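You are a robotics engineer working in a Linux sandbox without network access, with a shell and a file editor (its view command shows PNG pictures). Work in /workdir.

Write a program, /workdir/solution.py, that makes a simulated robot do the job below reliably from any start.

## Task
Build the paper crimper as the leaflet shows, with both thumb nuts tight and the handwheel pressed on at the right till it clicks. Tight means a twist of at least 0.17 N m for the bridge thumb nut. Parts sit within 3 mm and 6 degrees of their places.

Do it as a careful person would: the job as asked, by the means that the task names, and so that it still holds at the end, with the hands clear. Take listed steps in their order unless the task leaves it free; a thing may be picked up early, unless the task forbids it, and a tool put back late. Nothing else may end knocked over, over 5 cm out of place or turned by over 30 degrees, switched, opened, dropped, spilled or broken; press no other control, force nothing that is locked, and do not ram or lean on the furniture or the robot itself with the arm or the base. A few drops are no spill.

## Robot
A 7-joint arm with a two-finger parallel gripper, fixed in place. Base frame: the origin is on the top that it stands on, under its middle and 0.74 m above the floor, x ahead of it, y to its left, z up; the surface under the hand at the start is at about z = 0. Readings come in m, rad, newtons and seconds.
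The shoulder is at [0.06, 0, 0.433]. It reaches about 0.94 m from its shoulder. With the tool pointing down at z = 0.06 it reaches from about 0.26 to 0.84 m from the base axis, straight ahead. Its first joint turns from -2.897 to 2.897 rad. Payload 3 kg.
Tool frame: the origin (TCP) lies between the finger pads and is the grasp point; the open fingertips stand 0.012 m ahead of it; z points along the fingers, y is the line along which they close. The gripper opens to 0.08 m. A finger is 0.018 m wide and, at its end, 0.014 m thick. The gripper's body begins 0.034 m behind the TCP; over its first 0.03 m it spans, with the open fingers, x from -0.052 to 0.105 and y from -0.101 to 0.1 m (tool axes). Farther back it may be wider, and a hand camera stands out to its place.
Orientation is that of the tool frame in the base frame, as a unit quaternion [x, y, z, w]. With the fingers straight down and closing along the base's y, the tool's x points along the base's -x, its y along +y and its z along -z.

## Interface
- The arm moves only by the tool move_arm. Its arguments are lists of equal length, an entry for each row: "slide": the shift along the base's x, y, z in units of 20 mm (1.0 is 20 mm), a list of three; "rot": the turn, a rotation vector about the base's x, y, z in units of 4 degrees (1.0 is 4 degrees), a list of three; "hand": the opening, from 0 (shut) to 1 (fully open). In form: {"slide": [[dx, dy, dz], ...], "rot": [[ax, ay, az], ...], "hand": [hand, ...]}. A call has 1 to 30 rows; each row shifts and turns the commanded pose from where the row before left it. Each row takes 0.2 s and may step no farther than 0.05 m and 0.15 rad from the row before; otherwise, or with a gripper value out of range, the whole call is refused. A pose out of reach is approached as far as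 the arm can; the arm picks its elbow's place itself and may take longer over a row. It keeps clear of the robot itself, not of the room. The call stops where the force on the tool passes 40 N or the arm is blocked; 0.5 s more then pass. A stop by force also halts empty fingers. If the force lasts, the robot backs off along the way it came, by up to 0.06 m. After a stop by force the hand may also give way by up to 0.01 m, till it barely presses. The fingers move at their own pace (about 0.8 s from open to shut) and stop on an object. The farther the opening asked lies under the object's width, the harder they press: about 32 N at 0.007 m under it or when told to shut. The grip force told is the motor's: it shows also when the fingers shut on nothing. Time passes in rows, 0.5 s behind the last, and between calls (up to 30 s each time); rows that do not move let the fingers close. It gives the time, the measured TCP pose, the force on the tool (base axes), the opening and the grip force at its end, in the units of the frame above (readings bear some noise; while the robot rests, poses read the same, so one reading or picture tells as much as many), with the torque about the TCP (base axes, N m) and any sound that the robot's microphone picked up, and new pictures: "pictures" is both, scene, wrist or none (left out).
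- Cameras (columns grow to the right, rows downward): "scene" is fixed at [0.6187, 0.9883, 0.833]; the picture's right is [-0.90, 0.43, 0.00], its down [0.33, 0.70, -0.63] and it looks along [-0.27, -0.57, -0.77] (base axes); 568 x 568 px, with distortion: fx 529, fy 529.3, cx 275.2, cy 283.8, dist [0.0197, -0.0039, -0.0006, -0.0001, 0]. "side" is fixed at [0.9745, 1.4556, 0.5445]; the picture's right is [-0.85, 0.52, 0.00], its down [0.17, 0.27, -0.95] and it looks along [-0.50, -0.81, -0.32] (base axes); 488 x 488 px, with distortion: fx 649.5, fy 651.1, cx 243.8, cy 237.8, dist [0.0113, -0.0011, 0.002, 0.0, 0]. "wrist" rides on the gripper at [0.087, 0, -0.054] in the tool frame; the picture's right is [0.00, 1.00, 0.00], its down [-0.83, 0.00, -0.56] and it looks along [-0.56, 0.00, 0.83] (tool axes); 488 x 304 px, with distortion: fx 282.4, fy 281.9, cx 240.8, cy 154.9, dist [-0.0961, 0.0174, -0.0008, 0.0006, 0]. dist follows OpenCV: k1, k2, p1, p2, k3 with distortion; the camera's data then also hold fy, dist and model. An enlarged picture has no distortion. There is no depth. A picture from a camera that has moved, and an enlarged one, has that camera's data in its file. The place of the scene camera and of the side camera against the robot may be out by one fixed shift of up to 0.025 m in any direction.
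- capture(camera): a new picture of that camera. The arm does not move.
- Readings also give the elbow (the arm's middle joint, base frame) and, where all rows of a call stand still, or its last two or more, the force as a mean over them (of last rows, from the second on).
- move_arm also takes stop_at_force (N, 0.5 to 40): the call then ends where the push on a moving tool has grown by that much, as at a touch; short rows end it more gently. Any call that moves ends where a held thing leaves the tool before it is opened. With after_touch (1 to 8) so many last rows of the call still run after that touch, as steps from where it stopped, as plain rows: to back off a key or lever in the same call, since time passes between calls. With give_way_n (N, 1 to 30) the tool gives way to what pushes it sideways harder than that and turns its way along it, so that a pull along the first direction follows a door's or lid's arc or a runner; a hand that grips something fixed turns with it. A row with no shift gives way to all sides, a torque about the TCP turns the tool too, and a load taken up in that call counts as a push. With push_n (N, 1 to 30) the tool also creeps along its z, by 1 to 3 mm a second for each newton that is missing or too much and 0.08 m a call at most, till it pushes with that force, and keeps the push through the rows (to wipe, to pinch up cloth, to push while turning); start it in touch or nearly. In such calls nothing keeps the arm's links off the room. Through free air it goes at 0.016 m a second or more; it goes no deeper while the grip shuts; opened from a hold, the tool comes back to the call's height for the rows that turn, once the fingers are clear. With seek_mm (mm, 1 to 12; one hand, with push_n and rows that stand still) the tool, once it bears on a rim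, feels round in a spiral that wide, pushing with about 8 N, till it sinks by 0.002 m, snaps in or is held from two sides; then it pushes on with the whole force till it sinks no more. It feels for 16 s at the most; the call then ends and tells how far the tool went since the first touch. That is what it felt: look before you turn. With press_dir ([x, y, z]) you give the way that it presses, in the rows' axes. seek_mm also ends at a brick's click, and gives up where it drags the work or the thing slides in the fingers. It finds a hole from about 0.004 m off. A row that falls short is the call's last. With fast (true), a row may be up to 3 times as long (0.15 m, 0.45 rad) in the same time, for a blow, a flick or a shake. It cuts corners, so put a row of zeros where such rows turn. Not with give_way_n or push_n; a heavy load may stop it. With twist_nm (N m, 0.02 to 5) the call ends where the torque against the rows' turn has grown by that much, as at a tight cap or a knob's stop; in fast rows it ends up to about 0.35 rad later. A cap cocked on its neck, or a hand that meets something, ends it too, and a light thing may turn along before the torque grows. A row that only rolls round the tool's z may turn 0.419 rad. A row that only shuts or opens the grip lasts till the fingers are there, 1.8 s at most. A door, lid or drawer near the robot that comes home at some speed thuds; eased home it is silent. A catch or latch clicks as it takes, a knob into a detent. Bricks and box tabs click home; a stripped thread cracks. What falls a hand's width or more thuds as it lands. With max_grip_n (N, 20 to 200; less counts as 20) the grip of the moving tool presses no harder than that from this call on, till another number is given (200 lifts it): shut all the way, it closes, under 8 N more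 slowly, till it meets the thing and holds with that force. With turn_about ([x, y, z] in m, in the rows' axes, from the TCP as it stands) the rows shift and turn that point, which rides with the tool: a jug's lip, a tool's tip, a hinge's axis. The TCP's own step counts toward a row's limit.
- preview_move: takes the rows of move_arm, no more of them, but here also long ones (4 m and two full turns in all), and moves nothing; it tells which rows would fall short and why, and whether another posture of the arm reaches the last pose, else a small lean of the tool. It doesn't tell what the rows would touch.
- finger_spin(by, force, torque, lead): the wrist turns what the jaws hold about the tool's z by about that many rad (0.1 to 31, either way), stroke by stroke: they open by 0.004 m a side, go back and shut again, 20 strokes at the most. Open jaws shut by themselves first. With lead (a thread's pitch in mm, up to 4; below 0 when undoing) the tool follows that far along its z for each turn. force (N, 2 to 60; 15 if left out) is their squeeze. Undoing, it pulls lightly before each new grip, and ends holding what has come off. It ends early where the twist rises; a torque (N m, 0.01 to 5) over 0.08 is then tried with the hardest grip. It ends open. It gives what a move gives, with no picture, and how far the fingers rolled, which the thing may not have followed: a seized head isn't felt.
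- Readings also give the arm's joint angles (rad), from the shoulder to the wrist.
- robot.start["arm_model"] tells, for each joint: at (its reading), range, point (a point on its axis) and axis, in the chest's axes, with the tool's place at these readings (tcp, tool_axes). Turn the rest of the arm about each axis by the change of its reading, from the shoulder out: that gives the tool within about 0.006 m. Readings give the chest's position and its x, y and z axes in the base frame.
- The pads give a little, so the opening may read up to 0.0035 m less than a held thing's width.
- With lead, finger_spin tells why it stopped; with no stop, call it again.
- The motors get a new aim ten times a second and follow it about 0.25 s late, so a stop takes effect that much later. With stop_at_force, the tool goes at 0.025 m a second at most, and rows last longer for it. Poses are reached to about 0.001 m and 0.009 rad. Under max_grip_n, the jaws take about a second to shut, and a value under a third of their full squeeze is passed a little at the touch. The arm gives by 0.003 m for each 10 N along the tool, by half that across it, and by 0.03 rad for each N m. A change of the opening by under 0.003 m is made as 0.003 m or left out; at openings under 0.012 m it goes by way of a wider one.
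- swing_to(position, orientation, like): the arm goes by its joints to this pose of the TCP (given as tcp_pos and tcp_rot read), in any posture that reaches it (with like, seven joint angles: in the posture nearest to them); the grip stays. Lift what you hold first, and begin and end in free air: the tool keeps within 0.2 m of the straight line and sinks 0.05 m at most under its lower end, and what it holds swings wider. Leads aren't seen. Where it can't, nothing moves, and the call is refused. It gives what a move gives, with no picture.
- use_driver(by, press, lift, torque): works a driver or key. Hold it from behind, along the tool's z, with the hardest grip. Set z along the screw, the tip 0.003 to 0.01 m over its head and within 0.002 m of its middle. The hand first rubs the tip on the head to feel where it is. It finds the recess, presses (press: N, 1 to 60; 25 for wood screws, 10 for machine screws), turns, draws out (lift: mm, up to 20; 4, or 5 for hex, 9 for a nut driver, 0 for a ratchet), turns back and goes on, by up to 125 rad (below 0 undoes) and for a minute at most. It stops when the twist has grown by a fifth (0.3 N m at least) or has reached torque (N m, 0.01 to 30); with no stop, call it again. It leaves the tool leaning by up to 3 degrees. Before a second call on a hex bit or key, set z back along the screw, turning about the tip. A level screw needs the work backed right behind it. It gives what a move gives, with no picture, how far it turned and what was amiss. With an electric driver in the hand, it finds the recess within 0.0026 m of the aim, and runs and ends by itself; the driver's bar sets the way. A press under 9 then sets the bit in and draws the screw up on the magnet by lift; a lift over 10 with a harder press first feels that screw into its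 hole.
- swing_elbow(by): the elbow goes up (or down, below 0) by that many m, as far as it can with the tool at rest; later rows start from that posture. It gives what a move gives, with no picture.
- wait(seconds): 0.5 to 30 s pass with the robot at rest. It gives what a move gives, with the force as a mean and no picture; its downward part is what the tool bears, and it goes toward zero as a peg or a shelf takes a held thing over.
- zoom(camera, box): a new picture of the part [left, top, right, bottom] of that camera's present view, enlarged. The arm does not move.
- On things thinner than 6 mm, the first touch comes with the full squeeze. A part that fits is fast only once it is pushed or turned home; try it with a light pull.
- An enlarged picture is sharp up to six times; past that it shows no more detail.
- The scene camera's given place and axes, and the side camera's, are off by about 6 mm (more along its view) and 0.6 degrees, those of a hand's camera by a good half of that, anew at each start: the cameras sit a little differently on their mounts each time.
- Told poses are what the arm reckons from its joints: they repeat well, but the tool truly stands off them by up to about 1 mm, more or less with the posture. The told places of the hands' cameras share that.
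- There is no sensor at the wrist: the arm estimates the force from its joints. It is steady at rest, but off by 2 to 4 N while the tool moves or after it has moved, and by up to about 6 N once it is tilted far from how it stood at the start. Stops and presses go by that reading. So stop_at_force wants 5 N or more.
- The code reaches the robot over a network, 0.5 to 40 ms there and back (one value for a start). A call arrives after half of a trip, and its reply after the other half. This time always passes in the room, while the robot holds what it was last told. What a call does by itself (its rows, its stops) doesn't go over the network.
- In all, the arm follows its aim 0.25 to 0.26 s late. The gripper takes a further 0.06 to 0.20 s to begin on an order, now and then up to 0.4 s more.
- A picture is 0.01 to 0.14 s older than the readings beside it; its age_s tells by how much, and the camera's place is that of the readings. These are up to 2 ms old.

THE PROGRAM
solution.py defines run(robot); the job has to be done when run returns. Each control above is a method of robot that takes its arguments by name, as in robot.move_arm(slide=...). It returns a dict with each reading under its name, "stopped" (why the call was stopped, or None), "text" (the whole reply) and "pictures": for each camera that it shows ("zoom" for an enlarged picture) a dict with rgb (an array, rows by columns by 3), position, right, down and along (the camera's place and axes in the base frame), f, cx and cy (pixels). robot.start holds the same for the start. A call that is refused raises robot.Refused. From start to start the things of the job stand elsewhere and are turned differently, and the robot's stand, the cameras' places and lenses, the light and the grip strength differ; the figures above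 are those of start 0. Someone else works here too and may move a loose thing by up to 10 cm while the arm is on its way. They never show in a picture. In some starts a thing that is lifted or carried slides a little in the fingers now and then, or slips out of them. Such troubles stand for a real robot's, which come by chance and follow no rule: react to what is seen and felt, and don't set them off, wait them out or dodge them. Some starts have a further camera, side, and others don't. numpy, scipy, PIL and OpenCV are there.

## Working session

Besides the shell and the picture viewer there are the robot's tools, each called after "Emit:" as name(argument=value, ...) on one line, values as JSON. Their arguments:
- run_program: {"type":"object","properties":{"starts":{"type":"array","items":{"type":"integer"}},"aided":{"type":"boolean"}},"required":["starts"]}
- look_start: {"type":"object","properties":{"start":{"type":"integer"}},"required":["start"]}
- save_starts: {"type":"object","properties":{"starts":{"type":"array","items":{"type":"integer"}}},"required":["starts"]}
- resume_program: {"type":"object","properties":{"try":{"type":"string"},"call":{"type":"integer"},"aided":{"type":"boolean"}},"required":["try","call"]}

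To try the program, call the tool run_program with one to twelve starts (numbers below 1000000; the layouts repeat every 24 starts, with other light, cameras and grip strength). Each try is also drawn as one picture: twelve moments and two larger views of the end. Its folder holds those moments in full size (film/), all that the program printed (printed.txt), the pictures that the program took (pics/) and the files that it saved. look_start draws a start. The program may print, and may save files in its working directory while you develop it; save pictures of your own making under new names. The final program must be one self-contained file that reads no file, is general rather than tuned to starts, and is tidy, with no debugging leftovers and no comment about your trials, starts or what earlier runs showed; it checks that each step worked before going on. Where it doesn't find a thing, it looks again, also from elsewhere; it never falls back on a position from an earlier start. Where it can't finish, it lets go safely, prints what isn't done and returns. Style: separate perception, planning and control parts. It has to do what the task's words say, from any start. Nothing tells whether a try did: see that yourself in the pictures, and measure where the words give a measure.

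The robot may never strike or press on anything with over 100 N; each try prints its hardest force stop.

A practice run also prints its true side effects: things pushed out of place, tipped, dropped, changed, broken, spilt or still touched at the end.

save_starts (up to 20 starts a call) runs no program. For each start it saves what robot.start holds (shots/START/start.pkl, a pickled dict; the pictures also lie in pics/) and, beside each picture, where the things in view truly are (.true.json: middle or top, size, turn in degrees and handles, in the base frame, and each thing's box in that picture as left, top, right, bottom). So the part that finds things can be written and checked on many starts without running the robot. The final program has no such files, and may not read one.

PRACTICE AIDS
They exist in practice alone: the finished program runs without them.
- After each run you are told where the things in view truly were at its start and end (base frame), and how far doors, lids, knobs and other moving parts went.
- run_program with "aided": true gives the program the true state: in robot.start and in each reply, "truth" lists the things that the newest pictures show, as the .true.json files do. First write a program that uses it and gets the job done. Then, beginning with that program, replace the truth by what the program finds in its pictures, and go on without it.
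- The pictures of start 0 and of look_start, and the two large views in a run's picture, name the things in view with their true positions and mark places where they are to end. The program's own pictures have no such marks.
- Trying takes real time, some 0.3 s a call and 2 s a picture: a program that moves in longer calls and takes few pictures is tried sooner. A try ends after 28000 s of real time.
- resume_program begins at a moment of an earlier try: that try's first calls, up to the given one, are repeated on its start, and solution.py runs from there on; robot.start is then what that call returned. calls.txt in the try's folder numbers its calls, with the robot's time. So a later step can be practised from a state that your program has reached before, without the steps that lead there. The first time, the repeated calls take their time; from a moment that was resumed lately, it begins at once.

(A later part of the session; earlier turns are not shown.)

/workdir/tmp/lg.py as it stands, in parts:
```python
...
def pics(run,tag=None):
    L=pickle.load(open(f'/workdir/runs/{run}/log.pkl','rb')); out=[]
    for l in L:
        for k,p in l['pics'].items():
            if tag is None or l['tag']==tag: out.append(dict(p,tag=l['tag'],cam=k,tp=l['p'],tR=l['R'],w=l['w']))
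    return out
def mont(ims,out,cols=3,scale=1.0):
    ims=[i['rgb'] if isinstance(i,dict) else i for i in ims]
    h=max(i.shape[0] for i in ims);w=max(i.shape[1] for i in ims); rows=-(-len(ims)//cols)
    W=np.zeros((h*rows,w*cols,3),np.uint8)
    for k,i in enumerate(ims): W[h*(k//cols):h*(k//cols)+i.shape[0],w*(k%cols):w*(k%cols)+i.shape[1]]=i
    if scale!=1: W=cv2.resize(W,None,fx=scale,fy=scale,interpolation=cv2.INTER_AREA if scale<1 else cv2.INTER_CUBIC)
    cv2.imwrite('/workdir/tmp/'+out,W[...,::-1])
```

```bash
cd /workdir; cat tmp/ff.py tmp/ff3.py tmp/fp.py tmp/lg.py; cat shots/5/pics/000_scene.true.json | head -c 3500; ls shots/5 shots/5/pics
```

```text
import sys; sys.path.insert(0,'/workdir/dev')
from fit0 import *; from lg import pics,mont
import pickle
def frame(p):
    g=type('P',(),p); S=[pillow(g.bx,g.by,g.b0,g.b1,g.br,g.br)]; yc=g.yc
    for sx in(1,-1):
        S.append(box(sx*g.w0,sx*g.w1,yc-g.wy,yc+g.wy,g.b1,g.z0))
        for sy in(1,-1):
            S.append(slab_x(sx*g.w0,sx*g.w1,[(yc+sy*y,z) for y,z in[(g.s0,g.z0),(g.wy,g.z0),(g.wy,g.z2),(g.s1,g.z2),(g.s0,g.z1)]]))
            S.append(stack(*[(z,sx*(g.p0+d),sx*(g.p1-d),yc+sy*(g.g+e),yc+sy*(g.wy-f)) for z,d,e,f in[(g.z2,0,0,0),(g.z3,0,0,0),(g.z4,g.dx,g.dy,g.dy2)]]))
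        S.append(lathe([(g.z4,g.sr),(g.z5,g.sr),(g.z6,g.st)],(sx*g.sx,yc+sx*g.sy,0)))
    S.append(box(-g.kx,g.kx,g.ky-g.kh,g.ky+g.kh,g.b1,g.k0))
    for s in(1,-1):
        S.append(slab_y(g.ky-g.kh,g.ky+g.kh,[(s*x,z) for x,z in[(g.ix,g.k0),(g.kx,g.k0),(g.kx,g.k2),(g.ix+g.kc,g.k2),(g.ix,g.k1)]]))
        S.append(slab_x(-g.ix,g.ix,[(g.ky+s*y,z) for y,z in[(g.iy,g.k0),(g.kh,g.k0),(g.kh,g.k2),(g.iy+g.kc,g.k2),(g.iy,g.k1)]]))
    return S,[]
par=dict(bx=75,by=67.5,b0=0,b1=12,br=2.5,yc=20,w0=45,w1=59,wy=25,z0=42,z1=48,z2=52,s0=5.3,s1=8,p0=47.5,p1=56.5,g=10,z3=96,z4=99,dx=1,dy=1,dy2=0.01,sr=3,st=2,z5=114.5,z6=116,sx=52,sy=17,kx=20,ky=-35,kh=13,k0=32,k1=46,k2=48,ix=13,iy=5,kc=2)
if __name__=='__main__':
    P=pics('004_start5','frame'); V=[]
    for k,p in enumerate(P):
        p['wrist']=k>=2; V.append(View(p))
    R=Rz(np.radians(45)); t=np.array([.5,.136,.006])
    W=V[2::4]
    par,R,t,m=bundle(W,frame,par,[],R,t,[10,8,6,4,4])
    sh=Shape(*frame(par))
    mont([draw(W[i],sh,R,t,1.7) for i in(0,1,3,5)],'a.png',2)
from ff import *
P=pics('004_start5','frame'); V=[]
for k,p in enumerate(P):
    p['wrist']=k>=2; V.append(View(p))
par,R,t,m,_=pickle.load(open('frame.pkl','rb'))
for k in par: par[k]*=0.9705
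for k in 'b1 z0 z1 z2 z3 z4 z5 z6 k0 k1 k2'.split(): par[k]+=2.1
par.update(bx=75,by=67.5,z6=116,b0=1,dy2=0.01)
so=np.r_[.003,.003,2e-3,1e-3,1e-3,.1]; m=np.array([1.5,1.9,-1.5,-2.6,-7.6,1.4])*1e-3
par,R,t,m=bundle(V[2:],frame,par,[],R,t,[8,6,4,3],mount=m,so=so,gap=1.5)
fr=[k for k in par if k not in('dy2','bx','by','z6')]
par,R,t,m=bundle(V[2:],frame,par,fr,R,t,[4,3,3,2,2,2,2,2],mount=m,so=so,gap=1)
for v in V[2::4]: print((v.e*1e3).round(2))
pickle.dump((par,R,t,m),open('frame2.pkl','wb'))
import sys; sys.path.insert(0,'/workdir/dev')
from fit0 import *; from lg import pics,mont
import pickle
def G(p): return type('P',(),p)
def circle(r,at,axis=2): return lathe([(0,r)],at,axis)
def white(p):
    g=G(p); S=[box(-g.wx,g.wx,-g.wy,g.wy,0,g.z0)]
    for s in(1,-1):
        S.append(slab_x(-g.wx,g.wx,[(s*y,z) for y,z in[(g.s0,g.z0),(g.wy,g.z0),(g.wy,g.h),(g.s1,g.h),(g.s0,g.z1)]]))
        S.append(box(s*g.wx,s*g.hx,-g.hy,g.hy,0,g.z0))
        for t in(1,-1): S.append(slab_x(s*g.wx,s*g.hx,[(t*y,z) for y,z in[(g.s0,g.z0),(g.hy,g.z0),(g.hy,g.h),(g.s1,g.h),(g.s0,g.z1)]]))
    return S,[]
def black(p):
    g=G(p); return [box(-g.wx,g.wx,-g.wy,g.wy,0,g.h)]+[box(s*g.wx,s*g.hx,-g.hy,g.hy,0,g.h) for s in(1,-1)],[]
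def gold(p):
    g=G(p); return [lathe([(-g.l,g.r),(g.l,g.r)],axis=0),lathe([(-g.a,g.s),(-g.l,g.s)],axis=0),lathe([(g.l,g.s),(g.a,g.s)],axis=0)],[]
def silver(p):
    g=G(p); return [lathe([(-g.l,g.r),(g.l,g.r)],axis=0),lathe([(-g.a,g.s),(-g.l,g.s)],axis=0),lathe([(g.l,g.s),(g.b,g.s)],axis=0),lathe([(g.b,g.t),(g.c,g.t),(g.d,g.u)],axis=0)],[]
def bridge(p):
    g=G(p); return [np.r_[rounded(g.hx,g.hy,g.r,0),rounded(g.hx,g.hy,g.r,g.h)]],[circle(g.hr,(s*g.sx,s*g.sy,g.h)) for s in(1,-1)]
def nut(p):
    g=G(p); return [lathe([(0,g.r0),(g.z0,g.r),(g.z1,g.r),(g.h,g.r1)])],[circle(g.hr,(0,0,g.h))]
def feed(p):
    g=G(p); return [box(-g.hx,g.hx,-g.hy,g.hy,g.z0,g.z1),box(-g.tx,g.tx,g.t0,g.t1,0,g.z0)]+[box(s*g.rx,s*g.hx,-g.hy,g.hy,g.z1,g.h) for s in(1,-1)],[]
def wheel(p):
    g=G(p); return [lathe([(g.x0,g.r0),(g.x1,g.r),(g.x2,g.r),(g.x3,g.r0)],axis=0),lathe([(g.xh,g.hr),(g.x0,g.hr)],axis=0)],[circle(g.br,(g.xh,0,0),0)]
D={'white':(white,dict(wx=5,wy=10,hx=8,hy=14,h=28,z0=17.6,z1=25,s0=5.35,s1=7.6),[.602,.102,.006],108,['h']),
'black pressure':(black,dict(wx=5,wy=10,hx=8,hy=14,h=16),[.385,.156,.006],161,['h']),
'gold':(gold,dict(l=42,r=14,a=62,s=5),[.276,.05,.024],45,[]),
'silver drive':(silver,dict(l=42,r=14,a=62,s=5,b=66,t=4,c=75,d=78,u=3),[.592-.008*.707,.366-.008*.707,.024],45,[]),
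'silver bridge':(bridge,dict(hx=66,hy=27,r=6,h=7,hr=3.4,sx=51,sy=19),[.424,-.071,.0135],45,['h']),
'nut':(nut,dict(r0=11.5,z0=1,r=12.5,z1=11,h=12,r1=11.5,hr=3),[.708,.308,.006],0,['h']),
'feed':(feed,dict(hx=28,hy=30,z0=15,z1=18,h=25,rx=25,tx=12,t0=-5,t1=5),[.714,.13,.006],-111,['h']),
'handwheel':(wheel,dict(x0=-4,x1=-2,x2=10,x3=12,r0=23,r=24.5,xh=-12,hr=9,br=4),[.761,.266,.034],45,['x3'])}
M=np.array([1.09,1.94,-2.09,-2.55,-7.75,1.55])*1e-3
out=[]
for n in sys.argv[1:]:
    f,par,t,yaw,fix=D[n]; V=[]
    for p in pics('005_start5',n)+pics('003_start5',n): p['wrist']=True; V.append(View(p))
    print(n,len(V)); R=Rz(np.radians(yaw)); t=np.array(t); so=np.r_[.003,.003,1e-3,5e-3,5e-3,.1]
    for v in V: v.C0=v.C0+v.tR@M[:3]; v.R0=rv(v.tR@M[3:])@v.R0
    par,R,t,m=bundle(V,f,par,[],R,t,[10,8,6,4],so=so,gap=.7,sm=(1e-5,1e-5))
    par,R,t,m=bundle(V,f,par,[k for k in par if k not in fix],R,t,[8,6,5,4,3,3,2,2],so=so,gap=.5,sm=(1e-5,1e-5))
    sh=Shape(*f(par),gap=1 if n in('white','nut','black pressure') else 1.5)
    out+=[draw(V[i],sh,R,t,1.1,.5) for i in (1,len(V)//3+1,2*len(V)//3-1)]
mont(out,'a.png',3)
import pickle,numpy as np,cv2
def pics(run,tag=None):
    L=pickle.load(open(f'/workdir/runs/{run}/log.pkl','rb')); out=[]
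    for l in L:
        for k,p in l['pics'].items():
            if tag is None or l['tag']==tag: out.append(dict(p,tag=l['tag'],cam=k,tp=l['p'],tR=l['R'],w=l['w']))
    return out
def mont(ims,out,cols=3,scale=1.0):
    ims=[i['rgb'] if isinstance(i,dict) else i for i in ims]
    h=max(i.shape[0] for i in ims);w=max(i.shape[1] for i in ims); rows=-(-len(ims)//cols)
    W=np.zeros((h*rows,w*cols,3),np.uint8)
    for k,i in enumerate(ims): W[h*(k//cols):h*(k//cols)+i.shape[0],w*(k%cols):w*(k%cols)+i.shape[1]]=i
    if scale!=1: W=cv2.resize(W,None,fx=scale,fy=scale,interpolation=cv2.INTER_AREA if scale<1 else cv2.INTER_CUBIC)
    cv2.imwrite('/workdir/tmp/'+out,W[...,::-1])
{"time_s": 0.0, "things": [{"name": "paper crimper frame", "centre": [0.5, 0.136, 0.064], "size": [0.15, 0.135, 0.116], "yaw": 45.0, "tilt": 0, "foot_top_z": [0.006, 0.122], "box": [269, 215, 377, 323]}, {"name": "silver drive roller", "centre": [0.592, 0.366, 0.024], "size": [0.028, 0.028, 0.14], "yaw": -55.0, "tilt": 90, "foot_top_z": [0.01, 0.038], "box": [421, 309, 485, 371]}, {"name": "gold top roller", "centre": [0.276, 0.05, 0.024], "size": [0.028, 0.028, 0.124], "yaw": -45.0, "tilt": 90, "foot_top_z": [0.01, 0.038], "box": [281, 171, 318, 207]}, {"name": "white bearing block", "centre": [0.349, 0.045, 0.02], "size": [0.016, 0.028, 0.028], "yaw": -110.0, "tilt": 0, "foot_top_z": [0.006, 0.034], "box": [283, 202, 297, 224]}, {"name": "black pressure block", "centre": [0.385, 0.156, 0.014], "size": [0.016, 0.028, 0.016], "yaw": 161.0, "tilt": 0, "foot_top_z": [0.006, 0.022], "box": [333, 228, 350, 243]}, {"name": "white bearing block", "centre": [0.602, 0.102, 0.02], "size": [0.016, 0.028, 0.028], "yaw": 108.0, "tilt": 0, "foot_top_z": [0.006, 0.034], "box": [288, 305, 299, 329]}, {"name": "black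 pressure block", "centre": [0.826, 0.283, 0.014], "size": [0.016, 0.028, 0.016], "yaw": -116.0, "tilt": 0, "foot_top_z": [0.006, 0.022], "box": [377, 453, 398, 479]}, {"name": "silver bridge", "centre": [0.424, -0.071, 0.017], "size": [0.132, 0.054, 0.007], "yaw": 45.0, "tilt": 0, "foot_top_z": [0.013, 0.02], "box": [197, 207, 252, 258]}, {"name": "black feed plate", "centre": [0.714, 0.13, 0.019], "size": [0.056, 0.06, 0.025], "yaw": -111.0, "tilt": 0, "foot_top_z": [0.006, 0.031], "box": [272, 351, 322, 399]}, {"name": "bridge thumb nut", "centre": [0.315, -0.153, 0.012], "size": [0.025, 0.025, 0.012], "yaw": -123.0, "tilt": 0, "foot_top_z": [0.006, 0.018], "box": [194, 186, 207, 196]}, {"name": "bridge thumb nut", "centre": [0.708, 0.308, 0.012], "size": [0.025, 0.025, 0.012], "yaw": -85.0, "tilt": 0, "foot_top_z": [0.006, 0.018], "box": [402, 389, 419, 406]}, {"name": "black handwheel", "centre": [0.761, 0.266, 0.034], "size": [0.05, 0.05, 0.024], "yaw": -135.0, "tilt": 90, "foot_top_z": [0.009, 0.059], "box": [367, 403, 400, 433]}, {"name": "blue project board", "centre": [0.509, 0.127, 0.011], "size": [0.76, 0.32, 0.022], "yaw": 45.0, "tilt": 0, "foot_top_z": [0.0, 0.022], "box": [149, 147, 543, 516]}]}shots/5:
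pics
start.pkl

shots/5/pics:
000_scene.json
000_scene.png
000_scene.true.json
000_side.json
000_side.png
000_side.true.json
000_wrist.json
000_wrist.png
000_wrist.true.json
```

View /workdir/start0/pics/000_scene.png

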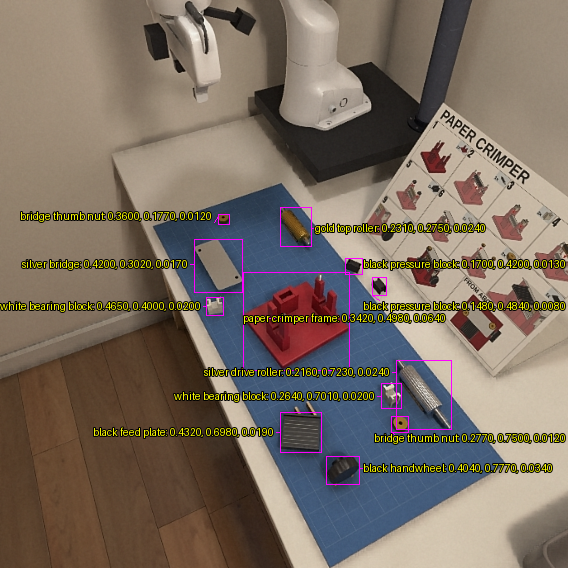

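```bash
cd /workdir/tmp; cat > m12.py <<'E'
import pickle,numpy as np,json
from lg import mont
S=[pickle.load(open(f'/workdir/shots/{i}/start.pkl','rb')) for i in range(12)]
mont([s['pictures']['scene']['rgb'] for s in S[:6]],'a.png',3)
mont([s['pictures']['scene']['rgb'] for s in S[6:]],'b.png',3)
for i,s in enumerate(S):
    T=json.load(open(f'/workdir/shots/{i}/pics/000_scene.true.json'))['things']
    print(i,list(s['pictures']),np.round(s['tcp_pos'],2),np.round(s['joint angles'],1),np.round(s['pictures']['scene']['position'],2),round(s['pictures']['scene']['f']))
    print('   ',' | '.join(f"{t['name'].split()[0][:2]}{t['name'].split()[1][:3]} {t['centre'][0]:.2f},{t['centre'][1]:.2f} r{np.hypot(t['centre'][0]-.06,t['centre'][1]):.2f} y{t['yaw']:.0f}"+(f" T{t['tilt']}" if t['tilt'] not in(0,90) else '') for t in T))
print(S[0].keys()); print({k:(v if k!='rgb' else v.shape) for k,v in S[0]['pictures']['wrist'].items()})
E
python m12.py
```

```text
0 ['scene', 'wrist', 'side'] [0.41 0.25 0.4 ] [ 0.7 -0.3 -0.1  2.5 -0.   1.   0.7] [0.62 0.99 0.83] 529
    pacri 0.34,0.50 r0.57 y9 | sidri 0.22,0.72 r0.74 y-5 | gotop 0.23,0.28 r0.32 y2 | whbea 0.47,0.40 r0.57 y78 | blpre 0.17,0.42 r0.43 y-132 T18 | whbea 0.26,0.70 r0.73 y0 | blpre 0.15,0.48 r0.49 y-177 | sibri 0.42,0.30 r0.47 y92 | blfee 0.43,0.70 r0.79 y59 T3 | brthu 0.36,0.18 r0.35 y-131 | brthu 0.28,0.75 r0.78 y-144 | blhan 0.40,0.78 r0.85 y-88
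1 ['scene', 'wrist', 'side'] [ 0.15 -0.52  0.34] [-1.4  0.1 -0.   2.2  0.   0.8 -1.4] [ 1.07 -0.68  0.71] 602
    pacri 0.50,-0.24 r0.50 y157 | sidri 0.70,-0.20 r0.67 y-107 | gotop 0.25,-0.21 r0.28 y-92 | whbea 0.17,-0.33 r0.34 y54 | blpre 0.38,-0.37 r0.49 y-116 | whbea 0.80,-0.19 r0.76 y42 | blpre 0.67,-0.34 r0.70 y-88 | sibri 0.28,-0.40 r0.45 y2 | blfee 0.82,-0.28 r0.81 y-22 | brthu 0.14,-0.27 r0.28 y128 | brthu 0.72,-0.24 r0.71 y122 | blhan 0.75,-0.39 r0.79 y179
2 ['scene', 'wrist', 'side'] [ 0.44 -0.2   0.36] [ 0.2 -0.3 -0.7  2.5 -0.2  0.9 -0.3] [ 0.03 -0.73  0.77] 559
    pacri 0.49,-0.27 r0.51 y-57 | sidri 0.72,-0.15 r0.68 y-96 | gotop 0.28,-0.17 r0.27 y-87 | whbea 0.29,-0.30 r0.38 y-128 | blpre 0.36,-0.40 r0.50 y-98 | whbea 0.66,-0.30 r0.67 y-88 | blpre 0.73,-0.34 r0.75 y142 | sibri 0.30,-0.36 r0.43 y2 | blfee 0.67,-0.41 r0.74 y-72 | brthu 0.18,-0.27 r0.29 y-173 | brthu 0.75,-0.22 r0.72 y19 | blhan 0.78,-0.34 r0.79 y-178 | blpro 0.50,-0.27 r0.51 y2 | pacri 0.47,0.07 r0.41 y-2
3 ['scene', 'wrist', 'side'] [0.51 0.   0.36] [-0.  -0.2  0.   2.5  0.   0.8  0. ] [ 0.02 -0.55  0.93] 562
    pacri 0.51,-0.18 r0.49 y-93 | sidri 0.70,-0.16 r0.66 y-111 | gotop 0.25,-0.17 r0.26 y-94 | whbea 0.15,-0.27 r0.29 y-95 | blpre 0.34,-0.43 r0.52 y16 | whbea 0.71,-0.25 r0.70 y3 | blpre 0.75,-0.41 r0.80 y78 | sibri 0.28,-0.36 r0.42 y1 | blfee 0.57,-0.36 r0.63 y-168 | brthu 0.15,-0.32 r0.33 y22 | brthu 0.79,-0.28 r0.78 y170 | blhan 0.75,-0.35 r0.78 y178 | pacri 0.44,0.04 r0.38 y8
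4 ['scene', 'wrist', 'side'] [-0.05  0.55  0.37] [ 2.1  0.1 -0.3  2.1  0.   0.9  1.7] [0.56 0.94 0.9 ] 460
    pacri 0.33,0.47 r0.54 y88 | sidri 0.23,0.70 r0.72 y-9 | gotop 0.22,0.25 r0.30 y-1 | whbea 0.48,0.28 r0.51 y37 | blpre 0.23,0.36 r0.40 y-24 | whbea 0.20,0.48 r0.50 y-164 | blpre 0.40,0.70 r0.78 y112 | sibri 0.41,0.27 r0.44 y88 | blfee 0.46,0.61 r0.73 y-80 T3 | brthu 0.28,0.23 r0.32 y23 | brthu 0.26,0.80 r0.83 y128 | blhan 0.43,0.74 r0.83 y-92 | pacri -0.02,0.49 r0.50 y105
5 ['scene', 'wrist', 'side'] [ 0.48 -0.1   0.32] [ 0.3 -0.2 -0.5  2.6 -0.2  0.8 -0.1] [1.16 0.19 0.8 ] 559
    pacri 0.50,0.14 r0.46 y45 | sidri 0.59,0.37 r0.65 y-55 | gotop 0.28,0.05 r0.22 y-45 | whbea 0.35,0.04 r0.29 y-110 | blpre 0.39,0.16 r0.36 y161 | whbea 0.60,0.10 r0.55 y108 | blpre 0.83,0.28 r0.82 y-116 | sibri 0.42,-0.07 r0.37 y45 | blfee 0.71,0.13 r0.67 y-111 | brthu 0.32,-0.15 r0.30 y-123 | brthu 0.71,0.31 r0.72 y-85 | blhan 0.76,0.27 r0.75 y-135 | blpro 0.51,0.13 r0.47 y45
6 ['scene', 'wrist', 'side'] [0.32 0.28 0.35] [ 0.8 -0.4  0.1  2.7  0.   0.8  0.8] [1.28 0.45 1.13] 774
    pacri 0.48,0.14 r0.44 y94 | sidri 0.59,0.37 r0.65 y-55 | gotop 0.28,0.05 r0.22 y-44 | whbea 0.31,-0.10 r0.27 y-11 | blpre 0.27,-0.03 r0.21 y51 | whbea 0.68,0.28 r0.68 y-45 | blpre 0.79,0.34 r0.81 y-174 | sibri 0.42,-0.07 r0.37 y45 | blfee 0.69,0.19 r0.65 y45 | brthu 0.25,-0.09 r0.21 y-86 | brthu 0.64,0.33 r0.66 y-44 | blhan 0.76,0.27 r0.75 y-136 | pacri 0.31,0.36 r0.44 y53 | blpro 0.51,0.13 r0.47 y45
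7 ['scene', 'wrist', 'side'] [0.44 0.01 0.32] [ 0.  -0.3  0.   2.7  0.   0.7  0. ] [1.17 0.19 0.8 ] 577
    pacri 0.46,0.17 r0.43 y145 | sidri 0.60,0.37 r0.66 y-56 | gotop 0.29,0.05 r0.24 y-41 | whbea 0.32,0.14 r0.29 y-62 | blpre 0.43,0.04 r0.38 y-132 | whbea 0.55,0.28 r0.56 y72 | blpre 0.83,0.33 r0.84 y-35 | sibri 0.44,-0.07 r0.39 y46 | blfee 0.68,0.14 r0.64 y91 | brthu 0.35,-0.07 r0.30 y-105 | brthu 0.77,0.41 r0.82 y175 | blhan 0.77,0.28 r0.76 y-136 | blpro 0.52,0.13 r0.48 y46
8 ['scene', 'wrist', 'side'] [0.28 0.26 0.4 ] [ 0.8 -0.6  0.   2.7  0.   1.   0.9] [1.11 0.16 0.83] 542
    pacri 0.56,0.06 r0.51 y-43 | sidri 0.61,0.36 r0.66 y-52 | gotop 0.29,0.05 r0.24 y-45 | whbea 0.39,0.11 r0.35 y-59 | blpre 0.39,-0.16 r0.37 y134 | whbea 0.56,0.44 r0.66 y51 | blpre 0.79,0.38 r0.82 y39 | sibri 0.44,-0.07 r0.38 y43 | blfee 0.45,0.20 r0.44 y-175 | brthu 0.37,-0.06 r0.31 y-108 | brthu 0.75,0.34 r0.77 y-56 | blhan 0.78,0.26 r0.77 y-134 | pacri 0.33,0.41 r0.48 y41
9 ['scene', 'wrist', 'side'] [ 0.21 -0.34  0.33] [-1.1 -0.4 -0.   2.7 -0.   0.8 -1.1] [0.63 0.31 0.83] 598
    pacri 0.24,-0.26 r0.31 y-167 | sidri 0.17,-0.03 r0.11 y-11 | gotop 0.17,-0.48 r0.49 y1 | whbea 0.44,-0.38 r0.54 y-149 | blpre 0.30,-0.58 r0.63 y119 | whbea 0.19,-0.14 r0.19 y-128 | blpre 0.36,0.11 r0.32 y81 | sibri 0.36,-0.45 r0.55 y91 | blfee 0.40,-0.19 r0.39 y37 | brthu 0.29,-0.53 r0.58 y-155 | brthu 0.30,0.03 r0.24 y-140 | blhan 0.36,0.02 r0.30 y-91 | pacri -0.04,-0.37 r0.38 y94 | blpro 0.28,-0.26 r0.34 y91
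10 ['scene', 'wrist', 'side'] [0.3  0.44 0.34] [ 1.1 -0.   0.   2.3  0.   0.8  1.1] [0.63 0.97 0.82] 506
    pacri 0.35,0.43 r0.52 y-26 | sidri 0.23,0.63 r0.66 y-11 | gotop 0.21,0.19 r0.24 y-4 | whbea 0.47,0.12 r0.43 y-10 | blpre 0.42,0.10 r0.37 y168 | whbea 0.21,0.39 r0.42 y-91 | blpre 0.17,0.59 r0.60 y79 T16 | sibri 0.40,0.20 r0.40 y88 | blfee 0.34,0.76 r0.81 y162 | brthu 0.34,0.14 r0.31 y-147 | brthu 0.39,0.62 r0.70 y-82 | blhan 0.42,0.67 r0.77 y-91 | blpro 0.33,0.40 r0.48 y88 | pacri -0.02,0.46 r0.46 y100
11 ['scene', 'wrist', 'side'] [ 0.13 -0.53  0.32] [-1.4  0.1 -0.   2.2  0.   0.8 -1.4] [ 1.07 -0.52  0.72] 539
    pacri 0.43,-0.40 r0.55 y-20 | sidri 0.64,-0.21 r0.62 y89 | gotop 0.20,-0.19 r0.24 y-93 | whbea 0.10,-0.36 r0.37 y134 | blpre 0.33,-0.17 r0.31 y-79 | whbea 0.76,-0.33 r0.77 y100 | blpre 0.50,-0.17 r0.47 y141 | sibri 0.21,-0.38 r0.41 y-2 | blfee 0.59,-0.42 r0.68 y-95 T2 | brthu 0.09,-0.24 r0.25 y132 | brthu 0.74,-0.27 r0.73 y125 | blhan 0.69,-0.40 r0.74 y116
dict_keys(['stopped', 'text', 'time_s', 'tcp_pos', 'tcp_rot', 'ft_force', 'ft_torque', 'gripper_width', 'grasp_force', 'joint angles', 'elbow', 'chest position', 'chest axes', 'pictures', 'arm_model'])
{'position': array([0.3261, 0.2546, 0.4522]), 'right': array([8.e-04, 1.e+00, 1.e-04]), 'down': array([ 8.266e-01, -7.000e-04,  5.629e-01]), 'along': array([ 5.629e-01, -3.000e-04, -8.266e-01]), 'f': 282.4, 'cx': 240.8, 'cy': 154.9, 'fy': 281.9, 'dist': array([-0.0961,  0.0174, -0.0008,  0.0006,  0.    ]), 'model': 'radial', 'age_s': 0.05, 'rgb': (304, 488, 3)}
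```

View /workdir/tmp/a.png

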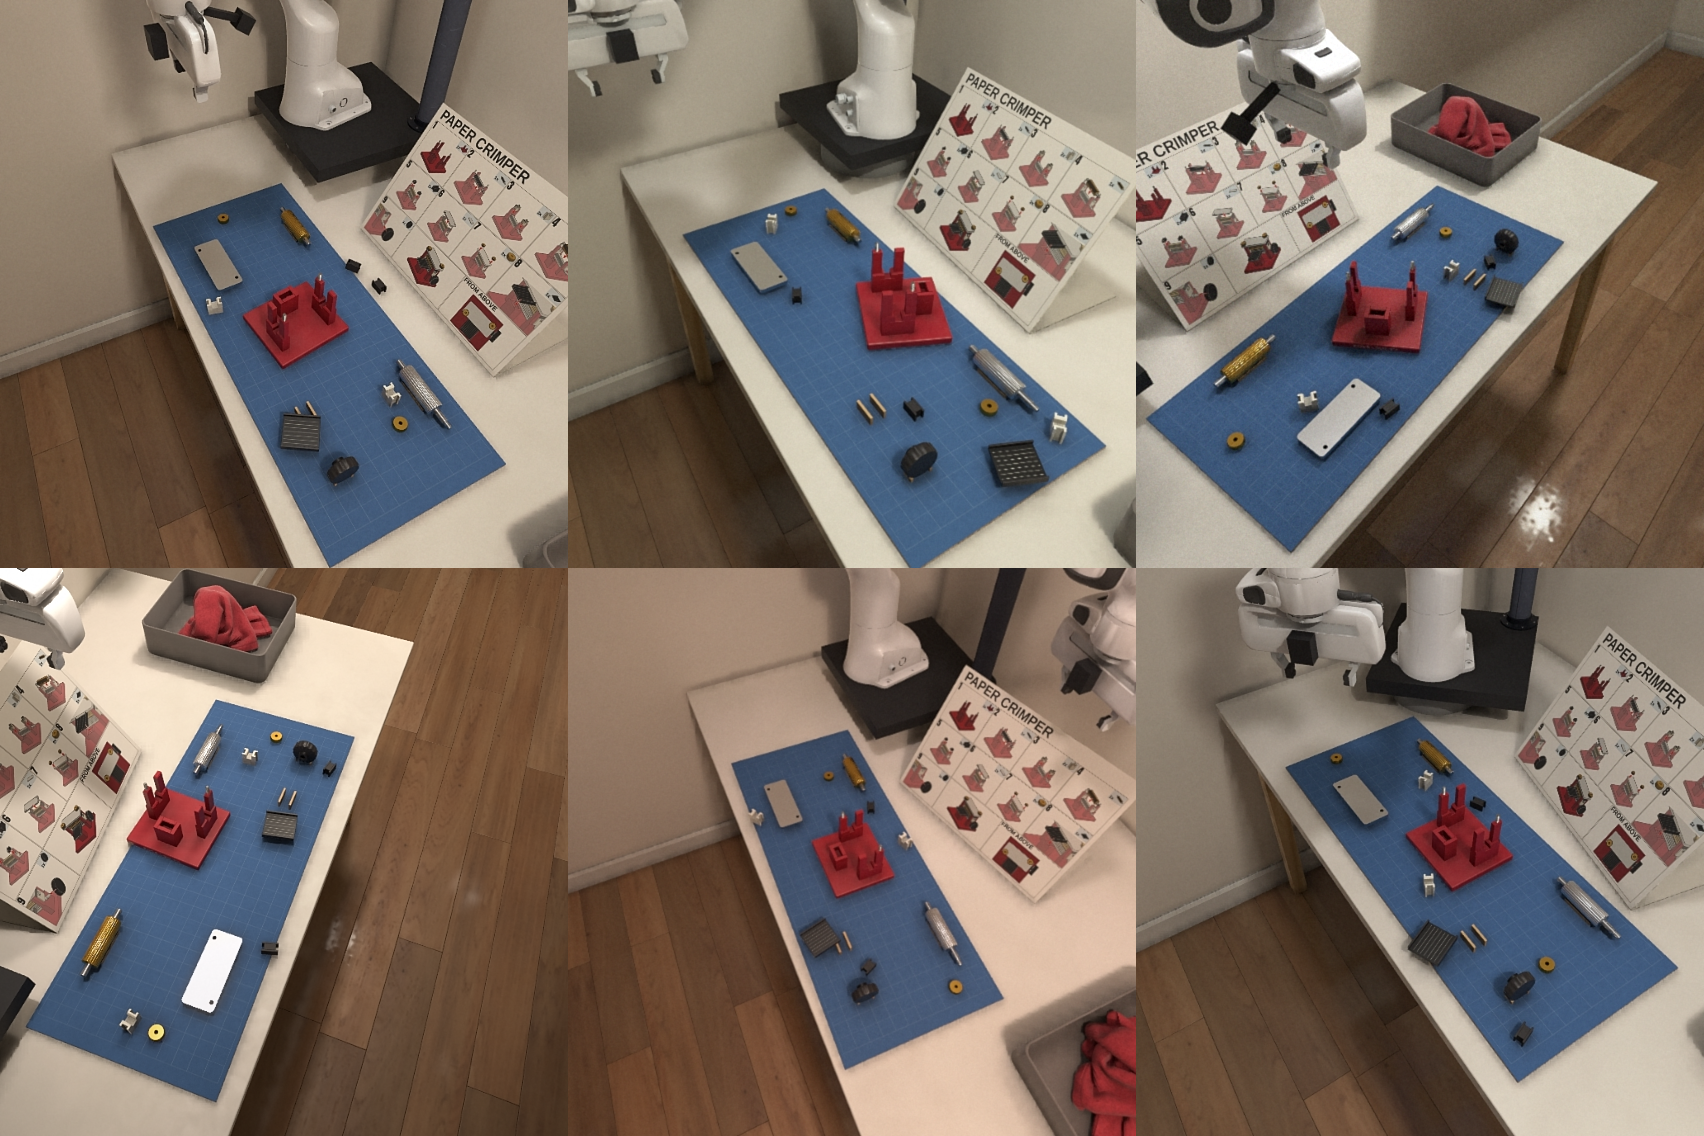

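View /workdir/tmp/b.png

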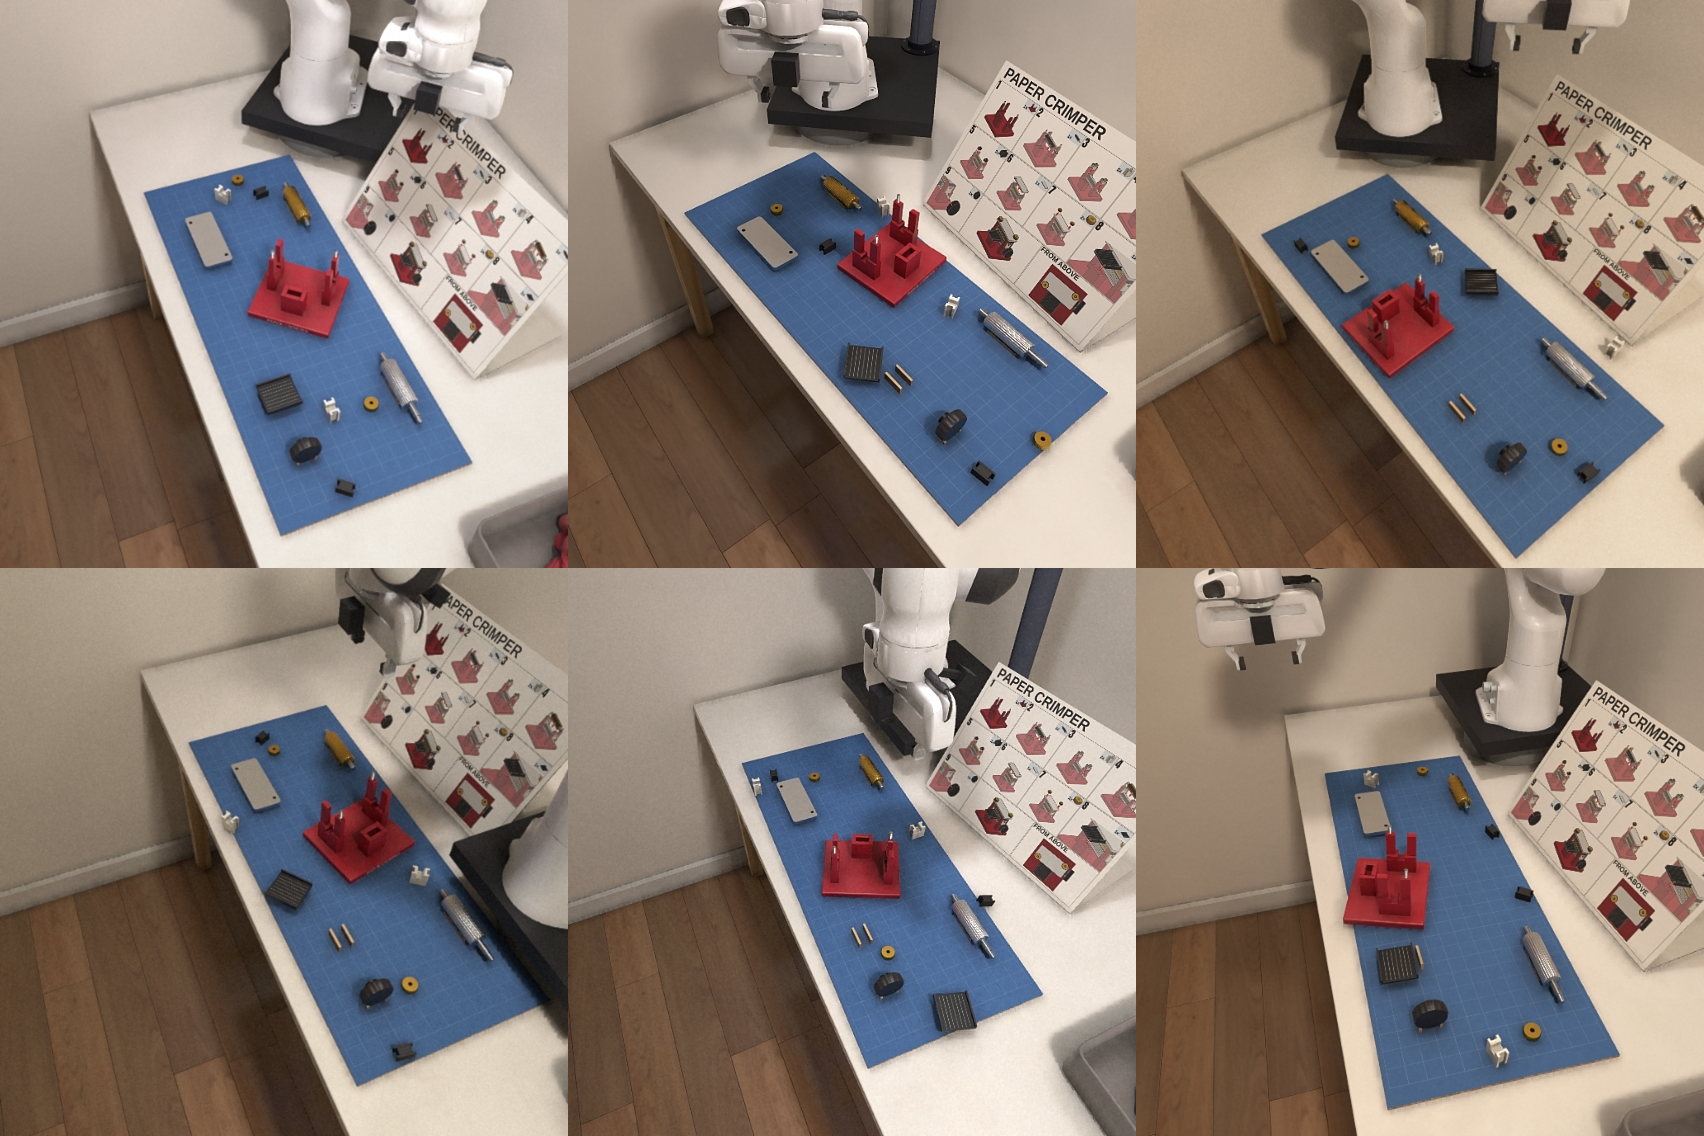

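```bash
cd /workdir/tmp; python - <<'E'
import pickle,numpy as np
par,R,t,m=pickle.load(open('frame2.pkl','rb'))
print({k:round(float(v),2) for k,v in par.items()},t,m)
from lg import pics
P=pics('004_start5','frame')
for p in P[:8]:
    print(p['cam'],p['rgb'].shape,p['position'],p['right'],p['along'],p['f'],p['cx'],p['cy'],p.get('fy'))
import json
for i in range(12):
  for c in ('scene','side','wrist'):
    T=json.load(open(f'/workdir/shots/{i}/pics/000_{c}.true.json'))['things']
    for t in T:
        if t['size'][0]>.2 and 'board' not in t['name']: print(i,c,t['name'],t['centre'],t['size'],t['yaw'],t['tilt'])
E
cat ../runs/005_start5/printed.txt | tail -20; ls ../runs/005_start5; head -c 1500 ../runs/005_start5/calls.txt
```

```text
{'bx': 75.0, 'by': 67.5, 'b0': 2.48, 'b1': 16.17, 'br': 3.79, 'yc': 17.43, 'w0': 43.12, 'w1': 58.78, 'wy': 25.84, 'z0': 44.75, 'z1': 52.59, 'z2': 55.4, 's0': 5.35, 's1': 7.66, 'p0': 46.46, 'p1': 55.36, 'g': 10.32, 'z3': 97.86, 'z4': 100.06, 'dx': 1.05, 'dy': 1.9, 'dy2': 0.01, 'sr': 2.99, 'st': 2.01, 'z5': 114.35, 'z6': 116.0, 'sx': 50.91, 'sy': 18.96, 'kx': 19.96, 'ky': -32.47, 'kh': 12.97, 'k0': 43.82, 'k1': 58.18, 'k2': 59.65, 'ix': 12.48, 'iy': 5.44, 'kc': 1.1} [0.49957435 0.1363867  0.0065322 ] [ 0.00109231  0.00193672 -0.0020882  -0.00255254 -0.00774622  0.00154796]
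zoom (568, 568, 3) [1.16   0.1924 0.7995] [-0.2117  0.9773  0.    ] [-0.6324 -0.137  -0.7625] 2789.3 48.2 357.6 None
zoom (488, 488, 3) [1.7267 0.0623 0.443 ] [-0.0084  1.      0.    ] [-0.9725 -0.0082 -0.2326] 3114.1 41.5 44.6 None
zoom (308, 488, 3) [0.4766 0.1132 0.282 ] [-7.060e-01  7.082e-01 -4.000e-04] [ 0.103   0.1022 -0.9894] 293.3 243.9 152.5 None
zoom (308, 488, 3) [0.4765 0.1132 0.282 ] [-7.061e-01  7.081e-01 -3.000e-04] [ 0.103   0.1024 -0.9894] 733.6 168.5 339.2 None
zoom (308, 488, 3) [0.4765 0.1132 0.282 ] [-7.062e-01  7.081e-01 -3.000e-04] [ 0.1031  0.1025 -0.9894] 785.9 167.4 -53.6 None
zoom (308, 488, 3) [0.4765 0.1132 0.282 ] [-7.062e-01  7.080e-01 -2.000e-04] [ 0.1032  0.1027 -0.9894] 883.4 386.1 158.3 None
zoom (308, 488, 3) [0.4088 0.0455 0.2174] [-0.7091  0.7051  0.0021] [ 0.4534  0.4583 -0.7645] 269.5 244.9 156.7 None
zoom (308, 488, 3) [0.4088 0.0455 0.2174] [-0.7092  0.705   0.0021] [ 0.4533  0.4583 -0.7645] 577.6 169.2 268.3 None
2 scene paper crimper leaflet [0.469, 0.065, 0.133] [0.42, 0.193, 0.265] -2.0 0
2 side paper crimper leaflet [0.469, 0.065, 0.133] [0.42, 0.193, 0.265] -2.0 0
2 wrist paper crimper leaflet [0.469, 0.065, 0.133] [0.42, 0.193, 0.265] -2.0 0
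3 scene paper crimper leaflet [0.441, 0.042, 0.133] [0.42, 0.193, 0.265] 8.0 0
3 side paper crimper leaflet [0.441, 0.042, 0.133] [0.42, 0.193, 0.265] 8.0 0
3 wrist paper crimper leaflet [0.441, 0.042, 0.133] [0.42, 0.193, 0.265] 8.0 0
4 scene paper crimper leaflet [-0.02, 0.49, 0.133] [0.42, 0.193, 0.265] 105.0 0
4 side paper crimper leaflet [-0.02, 0.49, 0.133] [0.42, 0.193, 0.265] 105.0 0
4 wrist paper crimper leaflet [-0.02, 0.49, 0.133] [0.42, 0.193, 0.265] 105.0 0
6 scene paper crimper leaflet [0.312, 0.365, 0.133] [0.42, 0.193, 0.265] 53.0 0
6 side paper crimper leaflet [0.312, 0.365, 0.133] [0.42, 0.193, 0.265] 53.0 0
6 wrist paper crimper leaflet [0.312, 0.365, 0.133] [0.42, 0.193, 0.265] 53.0 0
8 scene paper crimper leaflet [0.325, 0.406, 0.133] [0.42, 0.193, 0.265] 41.0 0
8 side paper crimper leaflet [0.325, 0.406, 0.133] [0.42, 0.193, 0.265] 41.0 0
8 wrist paper crimper leaflet [0.325, 0.406, 0.133] [0.42, 0.193, 0.265] 41.0 0
9 scene paper crimper leaflet [-0.035, -0.367, 0.133] [0.42, 0.193, 0.265] 94.0 0
9 side paper crimper leaflet [-0.035, -0.367, 0.133] [0.42, 0.193, 0.265] 94.0 0
9 wrist paper crimper leaflet [-0.035, -0.367, 0.133] [0.42, 0.193, 0.265] 94.0 0
10 scene paper crimper leaflet [-0.019, 0.455, 0.133] [0.42, 0.193, 0.265] 100.0 0
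10 side paper crimper leaflet [-0.019, 0.455, 0.133] [0.42, 0.193, 0.265] 100.0 0
10 wrist paper crimper leaflet [-0.019, 0.455, 0.133] [0.42, 0.193, 0.265] 100.0 0
calls.txt
film
film.png
log.pkl
pics
printed.txt
solution.py
1 3.2 s swing_to
2 4.4 s move_arm
3 4.4 s zoom
4 5.5 s move_arm
5 8.5 s swing_to
6 9.6 s move_arm
7 9.7 s zoom
8 10.8 s move_arm
9 13.4 s swing_to
10 14.7 s move_arm
11 14.8 s zoom
12 16.3 s move_arm
13 17.6 s swing_to
14 18.5 s move_arm
15 18.6 s zoom
16 19.5 s move_arm
17 21.6 s swing_to
18 22.8 s move_arm
19 22.8 s zoom
20 24.0 s move_arm
21 25.5 s swing_to
22 26.9 s move_arm
23 26.9 s zoom
24 28.3 s move_arm
25 30.4 s swing_to
26 31.5 s move_arm
27 31.6 s zoom
28 32.7 s move_arm
29 35.1 s swing_to
30 36.5 s move_arm
31 36.5 s zoom
32 37.6 s move_arm
33 40.7 s swing_to
34 41.9 s move_arm
35 41.9 s zoom
36 43.3 s move_arm
37 47.8 s swing_to
38 49.0 s move_arm
39 49.0 s zoom
40 50.1 s move_arm
41 51.4 s swing_to
42 52.5 s move_arm
43 52.6 s zoom
44 53.7 s move_arm
45 55.5 s swing_to
46 56.9 s move_arm
47 56.9 s zoom
48 58.4 s move_arm
49 60.5 s swing_to
50 61.4 s move_arm
51 61.4 s zoom
52 62.4 s move_arm
53 64.4 s swing_to
54 65.6 s move_arm
55 65.6 s zoom
56 66.8 s move_arm
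57 73.1 s swing_to
58 73.9 s move_arm
59 73.9 s zoom
60 74.7 s move_arm
61 77.5 s swing_to
62 78.7 s move_arm
63 78.7 s zoom
64 79.8 s move_arm
65 82.6 s swing_to
66 83.7 s move_arm
67 83.7 s zoom
68 84.7 s move_arm
69 87.5 s swing_to
70 88.7 s move_arm
71 88.7 s zoom
72 89.9 s move_arm
73 92.0 s swing_to
74 93.4 s move_arm
75 93.5 s zoom
76 94.6 s move_arm
77 101.1 s swing_to
78 102.2 s move_arm
79 102.2 s zoom
80 103.4 s move_arm
81 110.1 s swing_to
82 111.0 s move_arm
83 111.1 s zoom
84 112.0 s move_
```

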